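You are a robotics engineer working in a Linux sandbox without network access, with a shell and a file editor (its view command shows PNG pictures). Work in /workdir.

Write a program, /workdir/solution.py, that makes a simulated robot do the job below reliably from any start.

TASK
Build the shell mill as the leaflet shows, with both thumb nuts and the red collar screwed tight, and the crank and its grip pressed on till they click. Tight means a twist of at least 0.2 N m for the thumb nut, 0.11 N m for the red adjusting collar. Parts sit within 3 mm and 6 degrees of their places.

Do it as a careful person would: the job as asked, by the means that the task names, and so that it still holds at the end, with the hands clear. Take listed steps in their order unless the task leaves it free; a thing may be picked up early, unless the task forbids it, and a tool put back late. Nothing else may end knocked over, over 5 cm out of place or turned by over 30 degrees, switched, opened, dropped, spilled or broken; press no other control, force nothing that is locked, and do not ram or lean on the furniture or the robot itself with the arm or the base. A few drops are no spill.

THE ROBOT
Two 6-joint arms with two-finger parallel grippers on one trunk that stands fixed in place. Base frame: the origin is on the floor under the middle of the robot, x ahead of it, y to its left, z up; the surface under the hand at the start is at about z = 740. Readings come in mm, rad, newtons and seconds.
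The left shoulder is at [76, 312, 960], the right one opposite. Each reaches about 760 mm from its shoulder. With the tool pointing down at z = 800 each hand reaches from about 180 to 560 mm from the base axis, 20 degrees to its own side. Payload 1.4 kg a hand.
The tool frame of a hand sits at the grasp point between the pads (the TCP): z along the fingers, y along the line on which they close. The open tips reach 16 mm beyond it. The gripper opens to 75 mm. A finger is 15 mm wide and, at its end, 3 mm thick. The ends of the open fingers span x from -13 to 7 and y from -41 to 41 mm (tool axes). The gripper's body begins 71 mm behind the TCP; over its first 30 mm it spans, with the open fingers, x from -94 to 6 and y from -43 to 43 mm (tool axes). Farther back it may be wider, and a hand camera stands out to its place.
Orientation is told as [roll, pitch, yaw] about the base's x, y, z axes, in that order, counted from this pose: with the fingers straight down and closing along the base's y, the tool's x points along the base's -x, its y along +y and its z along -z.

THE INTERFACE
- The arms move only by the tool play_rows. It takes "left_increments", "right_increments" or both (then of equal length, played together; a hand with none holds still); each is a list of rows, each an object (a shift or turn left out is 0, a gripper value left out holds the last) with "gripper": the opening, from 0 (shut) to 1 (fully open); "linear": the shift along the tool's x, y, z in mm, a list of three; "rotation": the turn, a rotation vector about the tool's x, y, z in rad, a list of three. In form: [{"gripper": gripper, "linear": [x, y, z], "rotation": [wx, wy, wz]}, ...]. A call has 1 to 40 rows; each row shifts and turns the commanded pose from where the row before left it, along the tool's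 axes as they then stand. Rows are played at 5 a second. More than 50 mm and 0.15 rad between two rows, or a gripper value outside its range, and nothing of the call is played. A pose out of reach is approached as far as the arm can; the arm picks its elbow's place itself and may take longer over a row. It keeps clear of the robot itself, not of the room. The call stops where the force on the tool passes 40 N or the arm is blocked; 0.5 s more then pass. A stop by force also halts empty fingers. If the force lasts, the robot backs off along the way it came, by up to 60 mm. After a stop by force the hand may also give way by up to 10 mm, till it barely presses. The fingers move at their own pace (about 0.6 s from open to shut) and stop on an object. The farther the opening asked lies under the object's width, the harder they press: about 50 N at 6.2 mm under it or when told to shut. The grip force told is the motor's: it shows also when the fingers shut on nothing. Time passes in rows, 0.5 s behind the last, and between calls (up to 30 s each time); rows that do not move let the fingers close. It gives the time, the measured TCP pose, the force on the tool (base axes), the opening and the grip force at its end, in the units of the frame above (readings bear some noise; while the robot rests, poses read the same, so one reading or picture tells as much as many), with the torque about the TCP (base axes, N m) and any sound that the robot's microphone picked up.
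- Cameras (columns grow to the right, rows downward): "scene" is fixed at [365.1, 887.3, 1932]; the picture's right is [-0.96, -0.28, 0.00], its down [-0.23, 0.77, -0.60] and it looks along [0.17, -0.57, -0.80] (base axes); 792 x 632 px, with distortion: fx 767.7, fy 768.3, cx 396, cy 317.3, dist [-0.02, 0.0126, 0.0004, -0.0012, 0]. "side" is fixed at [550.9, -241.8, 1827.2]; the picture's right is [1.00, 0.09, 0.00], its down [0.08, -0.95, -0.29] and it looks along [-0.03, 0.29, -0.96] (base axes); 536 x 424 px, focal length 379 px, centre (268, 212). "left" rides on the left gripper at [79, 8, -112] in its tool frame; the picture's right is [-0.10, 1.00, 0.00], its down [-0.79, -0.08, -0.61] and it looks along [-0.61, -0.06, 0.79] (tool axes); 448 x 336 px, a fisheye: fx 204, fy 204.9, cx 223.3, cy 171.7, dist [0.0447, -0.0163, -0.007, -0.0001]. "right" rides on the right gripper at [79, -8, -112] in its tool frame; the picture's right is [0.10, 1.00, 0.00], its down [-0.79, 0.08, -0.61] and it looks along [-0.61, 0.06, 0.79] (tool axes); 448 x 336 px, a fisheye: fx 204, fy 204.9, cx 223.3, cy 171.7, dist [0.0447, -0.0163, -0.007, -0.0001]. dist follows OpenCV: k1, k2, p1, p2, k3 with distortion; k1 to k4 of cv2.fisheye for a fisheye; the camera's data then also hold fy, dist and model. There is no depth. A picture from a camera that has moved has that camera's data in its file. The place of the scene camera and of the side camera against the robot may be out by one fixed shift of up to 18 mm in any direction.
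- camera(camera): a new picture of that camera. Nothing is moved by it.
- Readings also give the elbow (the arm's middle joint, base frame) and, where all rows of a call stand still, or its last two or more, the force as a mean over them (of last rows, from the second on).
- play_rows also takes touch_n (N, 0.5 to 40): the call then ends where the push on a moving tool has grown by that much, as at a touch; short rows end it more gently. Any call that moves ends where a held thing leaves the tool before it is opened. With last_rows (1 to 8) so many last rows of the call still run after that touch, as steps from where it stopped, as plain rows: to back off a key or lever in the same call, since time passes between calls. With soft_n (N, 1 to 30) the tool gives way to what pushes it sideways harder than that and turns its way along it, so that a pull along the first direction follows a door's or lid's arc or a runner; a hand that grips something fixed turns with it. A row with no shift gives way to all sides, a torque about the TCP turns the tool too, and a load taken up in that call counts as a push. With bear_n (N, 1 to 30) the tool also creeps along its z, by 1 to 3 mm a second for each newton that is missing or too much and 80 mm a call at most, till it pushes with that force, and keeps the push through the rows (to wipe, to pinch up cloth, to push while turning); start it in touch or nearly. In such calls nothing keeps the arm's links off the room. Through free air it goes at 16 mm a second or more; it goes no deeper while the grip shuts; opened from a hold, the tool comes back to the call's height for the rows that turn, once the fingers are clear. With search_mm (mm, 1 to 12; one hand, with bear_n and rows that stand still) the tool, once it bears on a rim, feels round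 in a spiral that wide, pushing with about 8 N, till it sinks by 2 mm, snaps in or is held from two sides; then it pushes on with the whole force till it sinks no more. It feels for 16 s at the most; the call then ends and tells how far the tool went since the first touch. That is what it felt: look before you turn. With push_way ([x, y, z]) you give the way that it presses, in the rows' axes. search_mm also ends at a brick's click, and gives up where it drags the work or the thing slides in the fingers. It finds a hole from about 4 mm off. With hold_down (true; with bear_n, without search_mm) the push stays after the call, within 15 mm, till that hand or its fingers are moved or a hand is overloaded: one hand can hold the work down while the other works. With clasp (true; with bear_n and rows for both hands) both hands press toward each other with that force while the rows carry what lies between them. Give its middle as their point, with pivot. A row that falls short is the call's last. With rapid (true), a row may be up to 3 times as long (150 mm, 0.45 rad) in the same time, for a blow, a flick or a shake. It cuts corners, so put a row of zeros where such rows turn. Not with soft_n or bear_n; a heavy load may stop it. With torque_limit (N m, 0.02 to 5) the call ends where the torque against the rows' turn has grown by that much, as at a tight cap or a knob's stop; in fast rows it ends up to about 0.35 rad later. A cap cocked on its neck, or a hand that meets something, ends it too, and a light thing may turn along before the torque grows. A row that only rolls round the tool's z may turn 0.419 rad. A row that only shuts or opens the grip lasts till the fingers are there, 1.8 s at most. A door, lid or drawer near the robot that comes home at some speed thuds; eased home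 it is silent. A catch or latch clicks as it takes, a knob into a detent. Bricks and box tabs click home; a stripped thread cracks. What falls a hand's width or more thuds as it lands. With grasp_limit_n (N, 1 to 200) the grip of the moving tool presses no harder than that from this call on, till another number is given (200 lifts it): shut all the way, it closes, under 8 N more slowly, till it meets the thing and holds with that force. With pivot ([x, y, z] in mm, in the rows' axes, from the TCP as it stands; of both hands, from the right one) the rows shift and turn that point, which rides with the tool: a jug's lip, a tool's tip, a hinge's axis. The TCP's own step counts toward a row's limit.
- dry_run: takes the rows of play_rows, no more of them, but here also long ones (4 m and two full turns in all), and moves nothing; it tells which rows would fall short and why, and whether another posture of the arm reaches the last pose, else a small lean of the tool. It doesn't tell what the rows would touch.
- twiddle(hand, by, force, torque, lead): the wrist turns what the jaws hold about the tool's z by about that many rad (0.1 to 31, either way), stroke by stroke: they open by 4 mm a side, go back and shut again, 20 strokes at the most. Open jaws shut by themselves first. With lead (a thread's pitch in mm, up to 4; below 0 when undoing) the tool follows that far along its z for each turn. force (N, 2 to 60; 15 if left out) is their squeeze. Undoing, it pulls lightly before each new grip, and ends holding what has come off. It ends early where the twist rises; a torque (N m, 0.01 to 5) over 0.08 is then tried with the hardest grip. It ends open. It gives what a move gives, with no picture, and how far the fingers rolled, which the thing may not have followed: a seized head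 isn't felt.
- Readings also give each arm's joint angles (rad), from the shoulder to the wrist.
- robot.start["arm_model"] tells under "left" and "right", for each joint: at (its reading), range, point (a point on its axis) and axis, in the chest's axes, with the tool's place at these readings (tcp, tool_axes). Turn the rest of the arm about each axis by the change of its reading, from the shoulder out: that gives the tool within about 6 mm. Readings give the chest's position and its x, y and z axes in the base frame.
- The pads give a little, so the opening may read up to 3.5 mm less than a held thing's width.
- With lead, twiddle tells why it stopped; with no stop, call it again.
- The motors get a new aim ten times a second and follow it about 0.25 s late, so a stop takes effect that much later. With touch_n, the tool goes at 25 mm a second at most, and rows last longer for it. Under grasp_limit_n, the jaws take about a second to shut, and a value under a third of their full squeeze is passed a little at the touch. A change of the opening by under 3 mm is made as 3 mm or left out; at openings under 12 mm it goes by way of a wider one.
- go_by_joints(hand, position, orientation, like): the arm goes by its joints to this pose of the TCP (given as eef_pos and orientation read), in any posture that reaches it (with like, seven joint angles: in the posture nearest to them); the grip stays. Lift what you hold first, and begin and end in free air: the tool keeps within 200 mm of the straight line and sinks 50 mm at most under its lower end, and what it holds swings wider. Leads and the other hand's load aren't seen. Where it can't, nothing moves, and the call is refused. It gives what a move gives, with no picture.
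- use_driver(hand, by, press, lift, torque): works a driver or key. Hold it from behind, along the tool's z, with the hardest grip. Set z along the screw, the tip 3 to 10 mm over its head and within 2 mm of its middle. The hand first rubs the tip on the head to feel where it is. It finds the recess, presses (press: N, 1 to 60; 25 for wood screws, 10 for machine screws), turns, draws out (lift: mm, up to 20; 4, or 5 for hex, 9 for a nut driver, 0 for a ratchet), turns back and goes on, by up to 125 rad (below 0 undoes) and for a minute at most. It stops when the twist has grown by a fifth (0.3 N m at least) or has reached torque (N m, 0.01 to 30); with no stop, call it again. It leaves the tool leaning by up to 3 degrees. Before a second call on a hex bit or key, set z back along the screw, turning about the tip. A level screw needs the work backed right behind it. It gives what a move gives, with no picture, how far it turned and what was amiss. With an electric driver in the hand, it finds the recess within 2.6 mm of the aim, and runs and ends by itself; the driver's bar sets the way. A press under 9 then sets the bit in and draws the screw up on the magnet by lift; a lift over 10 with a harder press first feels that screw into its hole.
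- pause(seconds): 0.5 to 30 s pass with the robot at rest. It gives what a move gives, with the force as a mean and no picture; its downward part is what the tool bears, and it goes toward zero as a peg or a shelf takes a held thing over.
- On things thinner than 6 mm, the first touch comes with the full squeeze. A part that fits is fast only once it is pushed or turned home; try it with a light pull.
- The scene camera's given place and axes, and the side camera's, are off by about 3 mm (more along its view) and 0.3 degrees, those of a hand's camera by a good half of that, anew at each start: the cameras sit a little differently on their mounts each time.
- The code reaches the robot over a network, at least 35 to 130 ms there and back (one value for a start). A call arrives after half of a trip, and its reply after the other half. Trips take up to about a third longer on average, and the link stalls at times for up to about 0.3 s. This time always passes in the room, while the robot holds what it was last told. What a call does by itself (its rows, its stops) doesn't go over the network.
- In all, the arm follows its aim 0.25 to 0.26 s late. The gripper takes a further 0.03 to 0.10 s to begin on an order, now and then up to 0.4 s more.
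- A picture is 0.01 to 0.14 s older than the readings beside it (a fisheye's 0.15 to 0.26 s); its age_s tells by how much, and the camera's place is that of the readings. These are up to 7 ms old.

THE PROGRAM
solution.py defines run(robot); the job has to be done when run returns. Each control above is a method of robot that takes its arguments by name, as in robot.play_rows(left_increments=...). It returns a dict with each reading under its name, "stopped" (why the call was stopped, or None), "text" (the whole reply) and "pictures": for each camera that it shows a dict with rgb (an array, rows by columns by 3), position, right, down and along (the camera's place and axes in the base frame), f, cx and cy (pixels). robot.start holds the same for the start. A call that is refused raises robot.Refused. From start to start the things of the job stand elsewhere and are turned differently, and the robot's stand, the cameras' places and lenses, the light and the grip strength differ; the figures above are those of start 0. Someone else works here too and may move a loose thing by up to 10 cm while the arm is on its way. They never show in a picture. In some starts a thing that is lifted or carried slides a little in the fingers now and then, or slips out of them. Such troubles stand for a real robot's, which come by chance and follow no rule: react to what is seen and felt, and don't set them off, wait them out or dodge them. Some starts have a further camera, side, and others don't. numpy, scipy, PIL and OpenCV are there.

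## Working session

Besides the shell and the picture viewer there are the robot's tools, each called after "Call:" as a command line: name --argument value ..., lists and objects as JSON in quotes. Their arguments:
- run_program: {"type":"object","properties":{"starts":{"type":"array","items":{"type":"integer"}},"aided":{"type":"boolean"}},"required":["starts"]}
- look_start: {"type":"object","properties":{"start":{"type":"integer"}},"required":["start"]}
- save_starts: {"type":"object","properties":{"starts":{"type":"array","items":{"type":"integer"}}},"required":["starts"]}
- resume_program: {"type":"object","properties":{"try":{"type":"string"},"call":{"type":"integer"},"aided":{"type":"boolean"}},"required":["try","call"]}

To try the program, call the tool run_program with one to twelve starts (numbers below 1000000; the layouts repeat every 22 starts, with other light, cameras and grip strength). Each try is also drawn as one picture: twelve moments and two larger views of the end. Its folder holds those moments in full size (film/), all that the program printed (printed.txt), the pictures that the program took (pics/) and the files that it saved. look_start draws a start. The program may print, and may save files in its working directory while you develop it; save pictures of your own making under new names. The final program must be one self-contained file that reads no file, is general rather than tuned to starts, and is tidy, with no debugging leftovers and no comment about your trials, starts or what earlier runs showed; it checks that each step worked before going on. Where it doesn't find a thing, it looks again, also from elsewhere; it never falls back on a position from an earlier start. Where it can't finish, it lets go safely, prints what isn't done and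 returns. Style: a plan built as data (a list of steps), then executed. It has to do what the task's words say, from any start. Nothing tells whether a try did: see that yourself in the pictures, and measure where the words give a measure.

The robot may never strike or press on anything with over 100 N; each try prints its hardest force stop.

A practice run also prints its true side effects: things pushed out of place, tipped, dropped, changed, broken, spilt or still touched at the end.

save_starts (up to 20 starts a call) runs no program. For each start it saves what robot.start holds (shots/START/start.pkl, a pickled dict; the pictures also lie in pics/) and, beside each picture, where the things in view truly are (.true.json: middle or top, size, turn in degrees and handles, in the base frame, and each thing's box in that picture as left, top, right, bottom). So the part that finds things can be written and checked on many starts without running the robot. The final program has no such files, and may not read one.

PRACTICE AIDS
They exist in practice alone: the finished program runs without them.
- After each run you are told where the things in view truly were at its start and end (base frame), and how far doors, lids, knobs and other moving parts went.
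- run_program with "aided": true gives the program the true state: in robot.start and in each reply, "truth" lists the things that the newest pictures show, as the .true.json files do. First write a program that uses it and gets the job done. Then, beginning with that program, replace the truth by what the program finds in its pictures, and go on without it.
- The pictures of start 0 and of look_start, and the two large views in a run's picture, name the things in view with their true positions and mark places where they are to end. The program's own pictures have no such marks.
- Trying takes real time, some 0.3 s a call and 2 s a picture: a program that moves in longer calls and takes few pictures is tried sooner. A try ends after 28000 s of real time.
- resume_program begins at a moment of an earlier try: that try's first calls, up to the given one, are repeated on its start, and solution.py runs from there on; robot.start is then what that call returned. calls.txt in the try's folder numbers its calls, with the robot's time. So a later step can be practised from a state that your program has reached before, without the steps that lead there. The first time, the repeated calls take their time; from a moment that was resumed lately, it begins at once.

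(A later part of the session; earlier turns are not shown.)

```bash
cd /workdir && wc -l src/*.py && cat mk.sh go.sh lg.sh && cat src/head.py src/arm.py
```

```text
   172 src/arm.py
   214 src/belief.py
   114 src/cam.py
   221 src/find.py
   294 src/fit.py
   162 src/geo.py
    15 src/head.py
   289 src/job.py
   120 src/kin.py
   138 src/parts.py
   302 src/plan.py
    29 src/run.py
   250 src/sight.py
  2320 total
#!/bin/sh
# mk.sh [dev file]: build solution.py
cd /workdir; : > solution.py
for m in head kin geo parts cam belief arm sight find plan job fit run; do [ -f src/$m.py ] && cat src/$m.py >> solution.py; done
for f in "$@"; do cat $f >> solution.py; done
python3 -c "compile(open('solution.py').read(),'s','exec')"
#!/bin/sh
# go.sh exp.py [run tag]: dev build, optionally resuming from a checkpoint
cd /workdir
if [ -n "$2" ]; then d=$(ls -d runs/$2*|tail -1); echo "CK='/workdir/$d/ck_$3.pkl'" > /tmp/ck.py; python3 -c "import pickle;print('$d call',pickle.load(open('$d/ck_$3.pkl','rb'))['call'])"; else echo "CK=None" > /tmp/ck.py; fi
./mk.sh dev.py /tmp/ck.py $1
cd /workdir; date +%T; cat $(ls -d runs/$1*|tail -1)/log.txt
"""Builds the shell mill of the leaflet with two soft arms and their hand cameras."""
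import itertools
import math
import time
from dataclasses import dataclass, field
from functools import cache, cached_property

import cv2
import numpy as np
from scipy.linalg import block_diag
from scipy.optimize import linear_sum_assignment
from scipy.spatial import ConvexHull, KDTree
from scipy.spatial.distance import cdist
from scipy.spatial.transform import Rotation


# ---------------------------------------------------------------- driving an arm

FULL_GAP, FULL_SQUEEZE = 75.0, 200
PADS = (0.0, 0.0, 9.0)
TREMOR = 0.45
STIFFNESS = np.array([80.0, 80.0, 80.0, 10.0, 10.0, 10.0])
# How far a joint stays behind its aim: expected values and spreads (rad, rad per N m, kg).
LAGS = {
    "friction": ([0.003, 0.005, 0.005, 0.008, 0.008, 0.006], [0.0015, 0.003, 0.003, 0.004, 0.004, 0.003]),
    "loaded friction": ([0, 0.0013, 0.0013, 0.005, 0.005, 0], [0, 0.0004, 0.0004, 0.002, 0.002, 0]),
    "droop": ([0] * 6, [0.001, 0.002, 0.002, 0.004, 0.003, 0.003]),
    "loaded droop": ([0] * 6, 0.04 / STIFFNESS),
    "load": ([0], [0]),
}


class Setback(Exception):
    """A step went otherwise than planned."""


def read_pose(reply, hand):
    return pose(Rotation.from_euler("xyz", reply[hand + "_orientation"]).as_matrix() @ DOWN_POSE,
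                reply[hand + "_eef_pos"])


class Lag:
    """Learns how far each soft joint stays behind its aim, and the anchor: the pose that the rows count from."""

    def __init__(self):
        self.values, doubt = (np.concatenate(column).astype(float) for column in zip(*LAGS.values()))
        self.belief = Belief()
        self.slot = self.belief.enrol(self, doubt)
        self.anchor = Body(self.belief, "anchor", None)

    def nudge(self, change):
        self.values += change

    @staticmethod
    def terms(hand, joints, ways):
        """What the values are multiplied by, for each row and joint."""
        torques = gravity_torques(hand, joints, 0.0)
        own = [factor[..., None] * np.eye(6) for factor in (ways, ways * abs(torques), np.ones_like(ways), torques)]
        return np.concatenate([*own, ((torques - gravity_torques(hand, joints, 1.0)) / STIFFNESS)[..., None]], -1)

    def learn(self, terms, levers, point, short, runs):
        """Takes in how far the joints fell short after their runs; levers tell how they move a point of the hand."""
        shares = np.linalg.pinv(levers)
        link = self.belief.widen(self.slot, terms) - shares @ self.anchor.motion(point)
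        tremor = TREMOR * shares[:, 3:]
        doubt = np.repeat([0.001, 0.002], 3) + 0.4 * norm(tremor) + 0.02 * (abs(runs) < 0.001 + 2 * norm(tremor))
        noise = tremor @ tremor.T + np.diag(doubt ** 2)
        self.belief.loosen(slice(12, 18), np.array(LAGS["droop"][1]) * 0.2 * math.sqrt(min(norm(runs), 1.0)))
        surprise = short @ np.linalg.solve(link @ self.belief.cov @ link.T + noise, short)
        weight = np.linalg.inv(noise) / max(1.0, surprise / 15)
        self.belief.fuse(link, weight, weight @ short)

    def take_load(self, mass):
        self.values[-1] = mass
        self.belief.loosen(slice(24, 25), np.array([0.3 * mass]), keep=0.0)


class Arm(ArmModel):
    """Moves the true hand by aiming each soft joint past its friction and its load."""

    def __init__(self, world, name):
        self.world, self.reply, reading = world, world.robot.start, read_pose(world.robot.start, name)
        self.lens = View(name, self.reply["pictures"][name])
        super().__init__(world.belief, name, reading, inverse(reading) @ self.lens.told)
        self.home = joints_for(name, pose(attitude(0.25 * SIDE[name], 0.35), (310, 430 * SIDE[name], 1020)))
        self.fingers = [Body(world.belief, "finger", FINGER) for _ in range(2)]
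        self.lag, self.clicks = Lag(), 0
        self.count_from(self.reply, 0.1)
        self.note_gap()

    @property
    def aim(self):
        return self.lag.anchor.pose @ self.played

    def count_from(self, reply, doubt):
        """Takes note that the robot has set the aim to about where the hand is read."""
        self.lag.anchor.put(read_pose(reply, self.name), tilt=2 * doubt, yaw=2 * doubt, level=6 * doubt, height=6 * doubt)
        self.played = pose()

    def note_gap(self):
        self.gap = self.reply[self.name + "_finger_gap"]
        for finger, side in zip(self.fingers, (-1, 1)):
            finger.holder, finger.local = self, pose(np.diag([1, side, 1]), [0, side * self.gap / 2, 0])

    def hand_at(self, tool):
        """The shapes of the hand, each with its pose."""
        return [(finger.shape, tool @ finger.local) for finger in self.fingers] + [(PALM.shape, tool)]

    def rows_through(self, aims, rapid):
        rows = []
        for aim in aims:
            step = inverse(self.aim) @ aim
            size = max(norm(step[:3, 3]) / 49, norm(turn_vector(step)) / 0.148) / (3 if rapid else 1)
            for goal in between(self.aim, aim, 1 + int(size)):
                step = inverse(self.aim) @ goal
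                linear, rotation = step[:3, 3].round(1), turn_vector(step).round(4)
                self.played = self.played @ pose(turn(rotation), linear)
                rows.append({"linear": linear.tolist(), "rotation": rotation.tolist()})
        return rows

    def play(self, rows, path=(), gap=None, **options):
        """Sets the jaws' gap if one is given, then plays rows and takes in the readings."""
        if gap is not None:
            rows = [{"gripper": float(np.clip(gap / FULL_GAP, 0, 1))}] + rows
        for first in range(0, len(rows), 40):
            reply = self.reply = self.world.robot.play_rows(**{self.name + "_increments": rows[first:first + 40]}, **options)
            self.clicks += "click" in reply["text"]
            halt = reply["stopped"] or next((line for line in reply["text"].splitlines() if "out of reach" in line), None)
            if halt:
                self.count_from(reply, 1.0)
                if reply["stopped"]:
                    self.world.other(self).count_from(reply, 0.3)
                break
        self.note_gap()
        self.moved(np.vstack([*(() if halt else path), self.motors_at(read_pose(reply, self.name))]))
        if halt:
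            raise Setback(halt)

    def motors_at(self, reading):
        coarse = np.delete(self.reply[self.name + "_joint angles"], 2)
        fine = joints_for(self.name, reading)
        return fine if np.all(abs(fine - coarse) < 0.2) else coarse

    def follow(self, joints, efforts=None, free=True, **options):
        """Goes through joint angles, one a row; free tells that nothing touches.

        efforts are the twist (N m) and the force (N) that the hand is to exert in each row."""
        if np.isnan(joints).any():
            raise Setback(f"the {self.name} hand can't reach that far")
        slack = self.slack_along(joints - self.joints + self.motors)
        motors = joints - self.bend(joints - self.error["offset"], slack)
        runs = [np.zeros(6)]
        for step in np.diff(np.vstack([self.motors, motors]), axis=0):
            runs.append(np.where(runs[-1] * step < 0, np.clip(runs[-1], -0.002, 0.002), runs[-1]) + step)
        terms = Lag.terms(self.name, joints, np.clip(np.array(runs[1:]) / 0.002, -1, 1))
        points, axes, tool = self.frames(joints[-1])
        aims, levers = motors + terms @ self.lag.values, spin(axes, points, apply(tool, PADS))
        if efforts is not None:
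            aims = np.clip(aims + efforts * np.repeat([1, 1e-3], 3) @ levers / STIFFNESS, JOINT_LOW, JOINT_HIGH)
        self.play(self.rows_through(tool_for(self.name, aims), options.get("rapid")), motors[:-1], **options)
        if free and efforts is None:
            TRACE.append((self.name, self.held and self.held.name, terms[-1], aims[-1] - self.motors, motors[-1] - self.motors, runs[-1], 0, levers, len(joints), NC[0]))  #DEV
            self.lag.learn(terms[-1], levers, apply(tool, PADS), motors[-1] - self.motors, runs[-1])

    def arrive(self, joints, **options):
        """Goes through joint angles and slows down before the last."""
        before = joints[-2] if len(joints) > 1 else self.joints
        if abs(joints[-1] - before).max() > 0.025:
            joints = np.vstack([joints[:-1], before + np.outer([0.6, 0.9, 1.0], joints[-1] - before)])
        self.follow(joints, **options)

    def glide(self, goal, pace=8.0, **options):
        """Moves the hand along a straight line, pace millimetres a row."""
        step = inverse(self.tool) @ goal
        count = 1 + int(max(norm(step[:3, 3]), 150 * norm(turn_vector(step))) / pace)
        self.arrive(self.joints_at(between(self.tool, goal, count)), **options)

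    def exert(self, tool, shares, twist=(0.0, 0.0, 0.0), force=(0.0, 0.0, 0.0)):
        """Keeps to a pose and exerts in each row a share of a twist and a force."""
        self.follow(np.tile(self.joints_at(tool), (len(shares), 1)), np.outer(shares, [*twist, *force]), rapid=True)

    def hold(self, body):
        self.held = body
        self.lag.take_load(self.load)

    def set_gap(self, gap, **options):
        self.play([], gap=gap, **options)
```

```bash
cd /workdir && cat src/job.py
```

```text
# ---------------------------------------------------------------- looking and handling

SURVEY = ((-165, 75), (-165, 230), (-165, 400), (20, 400), (20, 230), (105, 20))
SURE_FIND = 0.45


def lean_of(place):
    return math.acos(np.clip(place[2, 2], -1, 1)) / DEGREE


class Bench(World):
    """Moves the arms about the bench, finds the parts, picks them up and puts them down."""

    def travel(self, arm, goals):
        """Goes by a clear way to the first of the goals (joint angles) that has one."""
        for goal in goals:
            path = Space(self, arm).path(goal, 25.0 if arm.held else 40.0) if np.isfinite(goal).all() else None
            if path is not None:
                arm.arrive(path)
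                return
        raise Setback(f"the {arm.name} arm finds no clear way")

    def park(self, arm):
        if abs(arm.joints - arm.home).max() > 0.15:
            self.travel(arm, [arm.home])

    def view(self, arm, points, cost, subject=None):
        """Looks at points from the best place that the arm's camera can get to."""
        self.park(self.other(arm))
        self.travel(arm, Space(self, arm).viewpoints(np.array(points), cost, subject)[:6])
        return self.look(arm.name, skip=[subject])

    def nearer_arm(self, point):
        return min(self.arms.values(), key=lambda arm: norm(point - SHOULDER[arm.name]))

    def get_bearings(self):
        """Finds the mill, and learns from a few looks at it how each arm differs from its readings."""
        fixed = [name for name in self.cameras if name not in self.arms]
        for name in (*fixed, *self.arms):
            fit, place = self.find_mill(self.snap(name))
            if fit > 0.5:
                break
        else:
            raise Setback("the mill's base isn't to be seen")
        self.mill.put(place)
        self.plank.put(place)
        for name, spot in HOLDERS.items():
            self.parts[name].put(place @ pose(position=spot), tilt=1.0, level=0.5, height=0.1)
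        for arm in self.arms.values():
            arm.arrive(Space(self, arm).line(arm.joints, arm.home, 40.0))
        for name in fixed:
            self.look(name)
        for arm in self.arms.values():
            back = unit((SHOULDER[arm.name] - self.mill.middle) * [1, 1, 0])
            for swing, reach, rise in ((0.0, 250, 250), (-0.4, 170, 190), (0.35, 230, 120)):
                wish = yawed(swing * SIDE[arm.name]) @ back * reach + UP * rise
                view = self.view(arm, [self.mill.middle], lambda offsets: norm(offsets - wish) / 50, self.plank)
                self.lock([view], arm.fingers)
            arm.set_gap(0.0)

    def overview(self, arm, point, swing=0.0):
        """A view of a point on the bench, taken from high enough to pass over anything that lies there."""
        wish = yawed(swing) @ unit((SHOULDER[arm.name] - point) * [1, 1, 0]) * 110 + UP * 250
        x, y, _ = apply(inverse(self.mill.pose), point)
        if x > PLATE[1, 0] and abs(y) < PLATE[1, 1]:
            wish = yawed(swing / 2) @ [-30, SIDE[arm.name] * 200, 230]
        return self.view(arm, [point], lambda offsets: norm(offsets - wish) / 50 + 10 * (offsets[:, 2] < 205))

    def survey(self):
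        return [self.overview(arm, apply(self.mill.pose, [x, SIDE[arm.name] * y, 0]))
                for arm in reversed(self.arms.values()) for x, y in SURVEY]

    def close_ups(self, body, count):
        """Near views of a part from directions that differ well."""
        arm, views = self.nearer_arm(body.middle), []
        points = apply(body.pose, body.shape.skin[::1 + len(body.shape.skin) // 20])
        if arm.gap > 5:
            arm.set_gap(0.0)

        def cost(offsets):
            alike = sum(np.exp(4 * (unit(offsets) @ unit(view.pose[:3, 3] - body.middle) - 1)) for view in views)
            return abs(norm(offsets) - 100 - 1.5 * body.shape.radius) / 50 + 3 * alike - unit(offsets)[:, 2]

        for _ in range(count):
            views.append(self.view(arm, points, cost, body))
        return views

    def find_parts(self, bodies, views):
        """Finds parts in views, and looks closer at those that are unclear or don't stand upright."""
        studied = {}
        for _ in range(4):
            for body in bodies:
                body.put(None)
            Finder(self, views).find(bodies)
            print("found", *(f"{b.name}:{b.score:.2f}" + (f"(t{lean_of(b.pose):.0f})" if b.known and lean_of(b.pose) > 2 else "") for b in bodies))  #DEV
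            bodies = [body for body in bodies if not body.known or body.score < SURE_FIND or lean_of(body.pose) > 8]
            fresh = [body for body in bodies if body.known and norm(body.middle - studied.get(body, np.inf)) > 25]
            if not fresh:
                break
            for body in sorted(fresh, key=lambda body: -body.middle[1]):
                studied[body] = body.middle
                views = views + self.close_ups(body, 3)

    def take_stock(self):
        views = self.survey()
        self.leaflet = Finder(self, views).leaflet()
        self.find_parts([body for body in self.parts.values() if not body.known], views)

    def seek(self, body):
        """Finds a part that isn't where it was believed to be: first near there, then all over the bench."""
        body.put(None)
        views = []
        if body.last_seen is not None:
            point = np.append(body.last_seen[:2], self.mill.pose[2, 3])
            views = [self.overview(self.nearer_arm(point), point, swing) for swing in (-0.8, 0.8)]
            self.find_parts([body], views)
        if not body.known or body.score < SURE_FIND:
            body.put(None)
            self.find_parts([body], views + self.survey())
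        if not body.known:
            raise Setback(f"the {body.name} isn't to be seen")

    def confirm(self, body):
        """Makes sure by a near view where a loose part lies."""
        for least in (0.3, 0.18):
            if not body.known:
                self.seek(body)
            views = self.close_ups(body, 1)
            body.doubt(level=1.0, yaw=2.0)
            body.score = self.lock(views, [body])[body]
            print("  confirm", body.name, round(body.score, 2))  #DEV
            if body.score > least:
                return
            body.put(None)
        raise Setback(f"the {body.name} isn't where it seemed to be")

    def free_spots(self, body, keep_clear=()):
        """The roomiest spots of the board for a part, and a tree of all that is in the way on it."""
        radius, spots = body.shape.radius, []
        others = np.vstack([apply(thing.pose, thing.shape.skin) for thing in self.things if thing is not body] + list(keep_clear))
        grid = apply(self.mill.pose, lattice(BOARD[0] + radius + 4, BOARD[1] - radius - 4, 10).reshape(-1, 3))
        tree = KDTree(others[:, :2])
        merit = np.minimum(tree.query(grid[:, :2])[0] - radius, 70) - 0.02 * norm(grid - body.middle)
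        while len(spots) < 12 and merit.max() > -30:
            spots.append(grid[merit.argmax()])
            merit[norm(grid - spots[-1]) < 70] = -np.inf
        return spots, tree

    def halts(self, body, rests, keep_clear=()):
        """Stops on free spots of the board."""
        (spots, tree), shape, stops = self.free_spots(body, keep_clear), body.shape, []
        for spot, rest in itertools.product(spots, rests):
            repeats = body.kind.repeats if abs(rest[2, 2]) > 0.99 else 1
            for yaw in np.radians(np.arange(0, 360 / repeats, 30) if repeats else [0]):
                place = pose(yawed(yaw) @ rest, spot) @ pose(position=-shape.middle)
                skin = apply(place, shape.skin)
                if tree.query(skin[::3, :2])[0].min() > 10:
                    stops.append(Stop(shifted(place, UP * (spot[2] - skin[:, 2].min())), UP * 30, cost=lean_of(place) / 180))
        return stops

    def reach_for(self, arm, body, grasp, width):
        """Brings the open jaws round a part from above."""
        self.park(self.other(arm))
        arm.set_gap(width + SPARE_GAP)
        tips = apply(body.pose @ grasp, FINGER_RIM)[:, 2].min()
        over = min(apply(body.pose, body.shape.skin)[:, 2].max() - tips, 90) + 12
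        self.travel(arm, [arm.joints_at(shifted(body.pose @ grasp, UP * over))])
        for height, pace in ((8, 8.0), (0, 3.0)):
            support = self.lock([self.look(arm.name, skip=[body])], [body])[body]
            print(f"  hover {support:.2f}")  #DEV
            if support < 0.35 * min(body.score, 0.6):
                raise Setback(f"the {body.name} has been moved")
            arm.glide(shifted(body.pose @ grasp, UP * height), pace)
        for _ in range(2):
            miss = (inverse(body.pose @ grasp) @ arm.tool)[:3, 3]
            print("  grasp miss", arm.tool[:3, :3] @ miss)  #DEV
            if norm(miss[::2]) < 1.5:
                break
            arm.glide(body.pose @ grasp, pace=3.0)

    def grip(self, arm, body, grasp, bite):
        """Shuts the jaws, which centre the part and turn it square to themselves."""
        arm.set_gap(0.0, grasp_limit_n=FULL_SQUEEZE)
        print("  gap", arm.gap, bite.width, arm.reply[arm.name + "_finger_force"])  #DEV
        if not -min(4.5, 0.7 * bite.width) < arm.gap - bite.width < 2:
            raise Setback(f"the jaws didn't close on the {body.name} as planned")
        body.hand_to(arm)
        arm.hold(body)
        flat = len(bite.headings) < 3
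        self.belief.loosen(body.slot, np.array([0.05, 0.012, 0.05 * flat + 0.01, 0.4, 3.0, 0.4]))
        point, across = apply(body.local, bite.point), (body.local @ grasp)[:3, 1]
        link = np.hstack([spin(np.eye(3), apply(body.local, body.pivot), point), slide(np.eye(3))])
        axes = np.eye(3)[::2] if flat else unit(np.cross(body.local[:3, 2], [0, 1, 0]))[None]
        self.belief.measure(self.belief.widen(body.slot, np.vstack([link[4], axes @ link[:3]])),
                            [-point[1], *axes @ np.cross(across, [0, 1, 0])], [0.3] + [0.01] * len(axes))

    def track(self, arm, views):
        """Finds how the held part sits in the jaws, also if it has slid."""
        body = arm.held
        for shift, angle in ((0.5, 0.015), (5.0, 0.17)):
            before = body.local
            self.belief.loosen(body.slot, np.array([angle / 5, angle, angle / 5, shift, shift / 10, shift]))
            support = self.lock(views, [body])[body]
            slid = norm(apply(body.local, body.pivot) - apply(before, body.pivot))
            swing = norm(turn_vector(inverse(before) @ body.local))
            print(f"  track {support:.2f} slid {slid:.1f} {swing / DEGREE:.1f}" + " WIDE" * (shift > 1))  #DEV
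            if support > SUPPORTED and slid < 1.5 and swing < 0.03:
                break

    def steer(self, arm, place, **options):
        arm.glide(place @ inverse(arm.held.local), **options)

    def carry(self, arm, place):
        self.travel(arm, [arm.joints_at(place @ inverse(arm.held.local))])

    def let_go(self, arm, way):
        """Opens the jaws and draws the hand away."""
        arm.held.hand_to(None)
        arm.hold(None)
        arm.glide(shifted(arm.tool, way), gap=arm.gap + SPARE_GAP)

    def put_down(self, arm, place):
        body = arm.held
        self.carry(arm, shifted(place, UP * 25))
        self.track(arm, [self.look(arm.name)])
        self.steer(arm, shifted(place, UP * 6))
        self.steer(arm, shifted(place, -UP), pace=2.0, free=False)
        self.let_go(arm, UP * 35)
        body.put(place, level=2.5, yaw=5.0, tilt=0.3 + lean_of(place) / 30, height=0.3)
        self.look(arm.name)

    def set_aside(self, arm):
        """Puts the held part down on a free spot, as nearly upright as the hold allows."""
        body, space = arm.held, Space(self, arm, [arm.held])
        spots, tree = self.free_spots(body)
        headings, pitches = (grid.ravel() * DEGREE for grid in np.meshgrid(range(-90, 91, 15), range(-30, 90, 2)))
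        places = pose(attitude(headings, pitches) @ body.local[:3, :3]) @ pose(position=-body.pivot)
        skin = body.shape.skin[ConvexHull(body.shape.skin).vertices]
        places = shifted(places, -UP * apply(places, skin)[..., 2].min(1, keepdims=True))
        places = shifted(places, np.array(spots)[:, None]).reshape(-1, 4, 4)
        joints = [arm.joints_at(shifted(places, UP * height) @ inverse(body.local)) for height in (0, 35)]
        costs = strain(arm, joints[0]) + strain(arm, joints[1]) + 10 * np.arccos(np.clip(places[:, 2, 2], -1, 1))
        for index in np.argsort(costs)[:np.isfinite(costs).sum()][:400]:
            lift = max(0.0, 2 - space.floor_room(arm.frames(joints[0][[index]])[2], arm.gap)[0])
            if (lift < 8 and tree.query(apply(places[index], skin)[:, :2])[0].min() > 10
                    and space.room(joints[0][[index]], arm.gap + SPARE_GAP, floor_worth=np.nan)[0] > 5):
                return self.put_down(arm, shifted(places[index], UP * lift))
        raise Setback(f"there is no place to put the {body.name} down")

    def fetch(self, body, goals, keep_clear=()):
        """Takes a part in a hold that suits one of the goals, putting it down on the way if need be."""
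        for _ in range(6):
            self.confirm(body)
            rests = [rest for rest in body.kind.rests if rest[2, 2] > body.pose[2, 2] - 0.25]
            move = Router(self, body).first_move(Stop(body.pose, UP * 35), goals, lambda: self.halts(body, rests, keep_clear))
            self.reach_for(move.arm, body, move.grasp, move.bite.width)
            self.grip(move.arm, body, move.grasp, move.bite)
            move.arm.glide(shifted(move.arm.tool, UP * 32))
            self.track(move.arm, [self.look(move.arm.name)])
            if move.last:
                return move
            self.put_down(move.arm, move.place)
        raise Setback(f"the {body.name} can't be turned the right way")

    def clear_way(self, body, places):
        """Moves the other loose parts out of the room that a part takes up in these poses."""
        swept = apply(places, body.shape.skin).reshape(-1, 3)
        for part in self.parts.values():
            if part is not body and part.known and KDTree(swept).query(apply(part.pose, part.shape.skin))[0].min() < 12:
                move = self.fetch(part, self.halts(part, part.kind.rests[:1], [swept]), [swept])
                self.put_down(move.arm, move.place)
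        return swept

    def free_hands(self):
        """After a setback: puts down what is still held, forgets what was lost, and parks the arms."""
        for arm in sorted(self.arms.values(), key=lambda arm: bool(arm.held)):
            if arm.held:
                arm.set_gap(0.0)
                if arm.gap > 2:
                    self.track(arm, [self.look(arm.name)])
                    self.set_aside(arm)
                else:
                    arm.held.put(None)
                    arm.hold(None)
            elif arm.gap > 2:
                arm.set_gap(arm.gap + SPARE_GAP / 2)
            self.park(arm)
```

```bash
cd /workdir && cat src/fit.py src/run.py
```

```text
# ---------------------------------------------------------------- fitting parts to the mill

STAGE = 15.0
HEADINGS = np.arange(120, -121, -5) * DEGREE


@dataclass
class Gate:
    """A narrow place on a part's way: where its origin is then, in the frame of a guide, and how far off it may be."""
    guide: str
    point: tuple
    leeway: float = 1.1


@dataclass
class Step:
    """A step of the leaflet: the skill that does it, the part and its seat in the mill's frame.

    slack is how far short of its seat the part may be let go, or is set on before it is pushed or screwed home;
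    twist is what makes it tight (N m), and lead its thread's pitch."""
    skill: str
    part: str
    seat: tuple
    gates: tuple = ()
    slack: float = 0.0
    twist: float = 0.0
    lead: float = 0.0


class Fitter(Bench):
    """Fits parts to the mill with one hand while the other hand's camera watches from the side."""

    def seat_of(self, step):
        return self.mill.pose @ pose(position=step.seat)

    def gate_pose(self, gate, seat):
        return pose(seat[:3, :3], apply({"base": self.mill, **self.parts}[gate.guide].pose, gate.point))

    def post_watcher(self, arm, places):
        """Brings the other hand's camera to where it shows the held part in all these poses, from the side."""
        body, watcher = arm.held, self.other(arm)
        if watcher.gap > 5:
            watcher.set_gap(0.0)
        ahead = unit((body.middle - arm.camera[:3, 3]) * [1, 1, 0])
        points = apply(places, body.shape.skin[::1 + len(body.shape.skin) // 10]).reshape(-1, 3)
        space = Space(self, watcher, other_joints=[arm.joints, *arm.joints_at(places @ inverse(body.local))])
        self.travel(watcher, space.viewpoints(points, lambda offsets: norm(offsets) / 90 + 3 * (
            unit(offsets * [1, 1, 0]) @ ahead) ** 2 + 2 * abs(unit(offsets)[:, 2] - 0.45))[:6])

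    def observe(self, arm, guide=None):
        """Finds the held part with both cameras, and a guide that can lean or swing."""
        views = [self.look(name) for name in self.arms]
        if arm.held:
            self.track(arm, views)
        if guide in self.parts:
            body = self.parts[guide]
            if guide == "spindle":
                body.put(self.mill.pose @ pose(position=SPINDLE_SEAT), tilt=1.5, level=0.4, height=0.3)
            body.doubt(level=0.3, yaw=4.0)
            support = self.lock(views, [body])[body]
            print(f"  guide {support:.2f}", apply(inverse(self.mill.pose) @ body.pose, (0, 0, 146 * (guide == "spindle"))))  #DEV
        return views

    def advance(self, arm, place, back, pace):
        """Moves the held part to a pose in short stages, till it is there or sticks; gives by how much it misses."""
        body = arm.held
        length = (body.pose - place)[:3, 3] @ back
        for left in np.linspace(length, 0, 2 + int(abs(length) / STAGE))[1:]:
            self.steer(arm, shifted(place, back * left), pace=pace, free=False)
            if (body.pose - place)[:3, 3] @ back > left + 4:
                break
        return (body.pose - place)[:3, 3]

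    def ease_in(self, arm, place, back, pace, forces):
        """Advances the held part; where it sticks, pushes it on and toward its line. Tells if it got there."""
        body = arm.held
        for force in (*forces, None):
            miss = self.advance(arm, place, back, pace)
            print("  sink", miss, turn_vector(body.pose @ inverse(place)) / DEGREE)  #DEV
            if miss @ back < 3.5 or force is None:
                return miss @ back < 3.5
            aside = miss - back * (miss @ back)
            arm.exert(shifted(place, back * (miss @ back - 2)) @ inverse(body.local), [0.4, 0.8, 1, 1, 0.6, 0.3],
                      force=-force * (back + 0.4 * aside / max(norm(aside), 1.5)))
            print("  bore", (body.pose - place)[:3, 3])  #DEV

    def pass_gate(self, arm, gate, seat, back):
        """Lines the held part up before a gate, always coming from farther back, and moves it through."""
        body = arm.held
        for leeway in gate.leeway + np.linspace(0, 1.2, 8):
            if (body.pose - self.gate_pose(gate, seat))[:3, 3] @ back < 10:
                self.steer(arm, shifted(self.gate_pose(gate, seat), back * 16), free=False)
            self.steer(arm, shifted(self.gate_pose(gate, seat), back * 5), pace=3.0)
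            self.observe(arm, gate.guide)
            place = self.gate_pose(gate, seat)
            miss = (body.pose - place)[:3, 3]
            print("  gate miss", miss, turn_vector(body.pose @ inverse(seat)) / DEGREE)  #DEV
            beyond = shifted(place, -back * min(8.0, (place - seat)[:3, 3] @ back))
            if norm(np.cross(miss, back)) < leeway and self.ease_in(arm, beyond, back, 2.0, [2.5] * (gate.guide != "spindle")):
                return
        raise Setback(f"the {body.name} doesn't go on")

    def bring(self, step, goal, keep_clear=()):
        """Fetches a step's part and takes it through the gates to a stop; gives the move that did it."""
        body, back = self.parts[step.part], unit(goal.way)
        move = self.fetch(body, [goal], keep_clear)
        arm, entry = move.arm, shifted(move.place, goal.way)
        first = self.gate_pose(step.gates[0], move.place)
        self.carry(arm, shifted(entry, UP * 25 * (1 - back[2])))
        self.post_watcher(arm, np.array([shifted(first, 8 * back), first, shifted(move.place, back * move.short)]))
        self.observe(arm, step.gates[0].guide)
        try:
            for gate in step.gates:
                self.pass_gate(arm, gate, move.place, back)
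            self.ease_in(arm, shifted(move.place, back * move.short), back, 5.0, (2.5, 2.5, 4.0))
            print("  lowered", (inverse(self.mill.pose) @ body.pose)[:3, 3], "short", move.short)  #DEV
            if (body.pose - move.place)[:3, 3] @ back > move.short + 6:
                raise Setback(f"the {body.name} sticks short of its place")
        except Setback:
            self.advance(arm, entry, -back, 6.0)
            raise
        return move

    def way_down(self, step):
        """The stop at a step's seat, with a way that begins above all that stands under the part."""
        body, seat = self.parts[step.part], self.seat_of(step)
        others = np.vstack([apply(inverse(seat) @ thing.pose, thing.shape.skin) for thing in self.things if thing is not body])
        under = (KDTree(body.shape.skin[:, :2]).query(others[:, :2], distance_upper_bound=8)[0] < 8) | (norm(others[:, :2]) < 8)
        height = max((self.gate_pose(step.gates[0], seat) - seat)[2, 3] + 20, others[under, 2].max() + 14)
        return Stop(seat, UP * height, step.slack)

    def sits(self, body, seat, views):
        """Tells whether the views show a part on its seat; if so, it counts as fitted."""
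        body.put(seat, level=1.0, height=3.0, yaw=4.0, tilt=1.5)
        body.score = self.lock(views, [body])[body]
        off = inverse(seat) @ body.pose
        print("  seated", (inverse(self.mill.pose) @ body.pose)[:3, 3], turn_vector(off) / DEGREE, round(body.score, 2))  #DEV
        body.fitted = body.score > SUPPORTED and norm(off[:3, 3]) < 3 and lean_of(off) < 5
        return body.fitted

    def leave(self, arm, seat):
        """Lets go of a fitted part and checks that it sits right."""
        body = arm.held
        self.let_go(arm, 5 * UP - 25 * arm.tool[:3, 2])
        if not self.sits(body, seat, self.observe(arm)):
            raise Setback(f"the {body.name} doesn't sit in its place")
        self.park(self.other(arm))

    def lower(self, step):
        move = self.bring(step, self.way_down(step))
        self.leave(move.arm, move.place)

    def set_on(self, step):
        """Brings a part to where it rests on its thread or pin."""
        goal = self.way_down(step)
        return self.bring(step, Stop(shifted(goal.place, UP * step.slack), goal.way - UP * step.slack))

    def press(self, step):
        """Sets a part on its pin and pushes ever harder till it clicks."""
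        move = self.set_on(step)
        arm, body, seat = move.arm, move.arm.held, shifted(move.place, -UP * step.slack)
        self.park(self.other(arm))
        arm.clicks = 0
        for force in (5, 14, 19, 24, 29, 29):
            ramp = np.linspace(1 / force, 1, 2 + force // 6)
            arm.exert(shifted(seat, UP * (body.pose - seat)[2, 3]) @ inverse(body.local), [*ramp, *ramp[::-1], ramp[0]], force=-force * UP)
            print("  press", force, (body.pose - seat)[:3, 3], turn_vector(body.pose @ inverse(seat)) / DEGREE)  #DEV
            self.track(arm, [self.look(arm.name)])
            print("  seen", (body.pose - seat)[:3, 3], turn_vector(body.pose @ inverse(seat)) / DEGREE)  #DEV
            if arm.clicks:
                break
        else:
            raise Setback(f"the {step.part} doesn't click home")
        self.steer(arm, seat, pace=2.0, free=False)
        self.leave(arm, seat)

    def slide(self, step):
        """Sets the drawer into its opening, then takes it by the knob and slides it home."""
        body, seat, back = self.parts[step.part], self.seat_of(step), -self.mill.pose[:3, 0]
        rest = shifted(seat, back * step.slack)
        goal = Stop(shifted(rest, UP * 4), back * ((self.gate_pose(step.gates[0], seat) - rest)[:3, 3] @ back + 18))
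        if not body.known or norm(np.cross((body.pose - seat)[:3, 3], back)) > 5:
            swept = self.clear_way(body, shifted(goal.place, np.outer([0, 0.5, 1], goal.way)))
            arm = self.bring(step, goal, [swept]).arm
            self.steer(arm, shifted(rest, -UP), pace=2.0, free=False)
            self.let_go(arm, UP * 35)
            body.put(rest, level=2.0, yaw=2.0, tilt=0.3, height=0.3)
            self.park(self.other(arm))
        self.confirm(body)
        move = Router(self, body).first_move(Stop(body.pose, UP * 35), [Stop(seat, back * step.slack)], list)
        self.reach_for(move.arm, body, move.grasp, move.bite.width)
        self.grip(move.arm, body, move.grasp, move.bite)
        move.arm.lag.take_load(0.0)
        self.ease_in(move.arm, shifted(seat, -4 * back), back, 5.0, (2.5, 4.0))
        self.steer(move.arm, shifted(body.pose, -back), free=False)
        self.leave(move.arm, seat)

    def screw(self, step):
        """Sets a part on its thread and runs it down; if the step names a twist, also tightens it."""
        body, seat = self.parts[step.part], self.seat_of(step)
        if not body.fitted:
            move = self.set_on(step)
            self.leave(move.arm, move.place)
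        turner = Turner(self, body, seat)
        turner.run_down(step)
        turner.arm.glide(shifted(turner.arm.tool, 5 * UP - 25 * turner.arm.tool[:3, 2]), gap=turner.bite.width + SPARE_GAP)
        if not self.sits(body, seat, [self.look(turner.arm.name)]):
            raise Setback(f"the {body.name} isn't screwed down")


class Turner:
    """Screws a part down an upright thread, stroke by stroke, with the arm that can swing farthest round it."""

    def __init__(self, world, body, seat):
        self.world, self.body, self.seat = world, body, seat
        self.bite = Bite(body.kind.bites[0].point + 2.2 * UP, body.kind.bites[0].width)
        strokes = [stroke for arm in world.arms.values() for stroke in self.strokes(arm)]
        if not strokes:
            raise Setback(f"no hand can turn the {body.name}")
        self.arm, self.pitch, self.first, self.last = max(strokes, key=lambda stroke: stroke[2] - stroke[3] - stroke[1])
        self.heading = (self.first + self.last) / 2
        print("  stroke", self.arm.name, self.pitch / DEGREE, self.first / DEGREE, self.last / DEGREE)  #DEV

    def strokes(self, arm):
        """The swings that an arm has reach and room for: the arm, the hand's pitch, its first and last heading."""
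        space = Space(self.world, arm, [self.body], [self.world.other(arm).home])
        for pitch in np.radians([35, 40, 45, 50, 55]):
            tools = self.seat @ self.bite.tools(HEADINGS, np.full_like(HEADINGS, pitch))
            fits = np.max([strain(arm, arm.joints_at(shifted(tools, UP * height))) for height in (0, 10)], 0) < 1
            if fits.any():
                fits[fits] = space.room(arm.joints_at(tools[fits]), self.bite.width + SPARE_GAP) > 3
            for first, end in np.flatnonzero(np.diff(fits, prepend=False, append=False)).reshape(-1, 2):
                yield arm, pitch, HEADINGS[first] - 0.1, HEADINGS[end - 1] + 0.1

    @property
    def height(self):
        return (self.body.pose - self.seat)[2, 3]

    @property
    def twist(self):
        return self.arm.reply[self.arm.name + "_wrist_torque"][2]

    def swing(self, heading, **options):
        shares = np.sin(np.linspace(0, math.pi / 2, 3 + int(abs(heading - self.heading) / 0.2))[1:]) ** 2
        headings, self.heading = self.heading + (heading - self.heading) * shares, heading
        tools = self.body.pose @ self.bite.tools(headings, np.full_like(headings, self.pitch))
        self.arm.follow(self.arm.joints_at(tools), rapid=True, **options)

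    def turns_freely(self, pieces):
        """Makes a stroke in a light grip; ends it where the part resists or slips between the jaws."""
        for index, heading in enumerate(np.linspace(self.heading, self.last, pieces + 1)[1:]):
            gap = self.arm.gap
            self.swing(heading, free=False, **({} if index else dict(gap=0.0, grasp_limit_n=10)))
            print("   piece", self.twist, self.arm.gap, (self.arm.tool - self.body.pose @ self.bite.tools(heading, self.pitch))[:3, 3])  #DEV
            if self.twist > 0.2 or (index and abs(self.arm.gap - gap) > 0.45):
                return False
        return True

    def tighten(self, twist):
        """Turns on in small steps in a firm grip; tells if the part withstands well over the twist before the stroke ends."""
        arm, withstood = self.arm, 0
        arm.set_gap(0.0, grasp_limit_n=FULL_SQUEEZE)
        for _ in range(60):
            before = arm.tool
            arm.exert(before, [1, 1], twist=-UP * (0.4 + 2 * twist))
            angle = turn_vector(arm.tool @ inverse(before))[2]
            self.heading += angle
            withstood = withstood + 1 if self.twist > twist + 0.25 and abs(angle) < 0.015 else 0
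            print("   tighten", self.twist, round(angle / DEGREE, 2), (arm.tool - self.body.pose @ self.bite.tools(self.heading, self.pitch))[:3, 3], arm.gap)  #DEV
            if withstood == 2 or self.heading < self.last - 0.08:
                break
        arm.exert(arm.tool, [0])
        return withstood == 2

    def run_down(self, step):
        """Turns the part till it is tight, or with no twist asked till it is at the height of its seat."""
        arm, body, sink = self.arm, self.body, step.lead * (self.first - self.last) / (2 * math.pi)
        body.put(shifted(self.seat, UP * self.height), level=0.3, height=0.5)
        self.world.reach_for(arm, body, self.bite.tools(self.heading, self.pitch), self.bite.width)
        for count in range(8 + int(1.5 * self.height / sink)):
            self.swing(self.first, gap=self.bite.width + SPARE_GAP)
            near = self.height < 2.2
            if near or count % 3 == 0:
                body.doubt(height=0.6)
                self.world.lock([self.world.look(arm.name)], [body])
                print("  height", count, round(self.height, 2), (arm.tool - body.pose @ self.bite.tools(self.heading, self.pitch))[:3, 3], arm.reply["t"])  #DEV
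            if not step.twist and self.height < 0.9:
                return
            if not self.turns_freely(3 if near and step.twist else 1) and near and (not step.twist or self.tighten(step.twist)):
                return
            body.local = shifted(body.local, -UP * sink)
        raise Setback(f"the {body.name} doesn't come tight")


# ---------------------------------------------------------------- the plan

SPINDLE_SEAT = (0, 0, 61.3)
ON_SPINDLE = Gate("spindle", (0, 0, 146))
ON_STUDS = Gate("base", (0, 0, STUD_TOP))

PLAN = [
    Step("slide", "drawer", (-18.5, 0, 7), [Gate("base", (-108.5, 0, 11), 1.6)], slack=55),
    Step("lower", "foot", (0, 0, 58), [Gate("base", (0, 0, 68))], slack=6),
    Step("lower", "spindle", SPINDLE_SEAT, [Gate("foot", (0, 0, 20), 1.5)], slack=3),
    Step("lower", "sweeper", (0, 0, 82), [ON_SPINDLE], slack=50),
    Step("lower", "cone", (0, 0, 94), [ON_SPINDLE], slack=50),
    Step("lower", "worm", (0, 0, 118), [ON_SPINDLE], slack=50),
    Step("lower", "housing", (0, 0, 68), [ON_STUDS], slack=50),
    Step("lower", "ring", (0, 0, 94), [Gate("housing", (0, 0, 32), 1.5)], slack=10),
    Step("lower", "hopper", (0, 0, 120), [Gate("base", (0, 0, STUD_TOP - 29))], slack=10),
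    Step("lower", "guard", (0, 0, 143.5), [ON_SPINDLE], slack=30),
    Step("lower", "bridge", (0, 0, 160), [Gate("spindle", (0, 0, 146), 3.0), ON_STUDS], slack=10),
    Step("lower", "top", (0, 0, 166), [ON_SPINDLE, Gate("bridge", (0, 0, 20))], slack=6),
    Step("screw", "left nut", (0, STUD_Y, 170), [Gate("base", (0, STUD_Y, STUD_TOP))], slack=8, lead=1.25),
    Step("screw", "right nut", (0, -STUD_Y, 170), [Gate("base", (0, -STUD_Y, STUD_TOP))], slack=8, lead=1.25, twist=0.2),
    Step("screw", "left nut", (0, STUD_Y, 170), [Gate("base", (0, STUD_Y, STUD_TOP))], slack=8, lead=1.25, twist=0.2),
    Step("screw", "collar", (0, 0, 172), [Gate("bridge", (0, 0, 29))], slack=4.5, lead=1.75, twist=0.11),
    Step("press", "crank", (0, 0, 195), [Gate("collar", (0, 0, 35))], slack=4),
    Step("lower", "brush", (*CUP, 8), [Gate("base", (*CUP, 29))], slack=6),
    Step("press", "grip", (0, -73.5, 201), [Gate("crank", (0, -73.5, 22))], slack=5),
]
```

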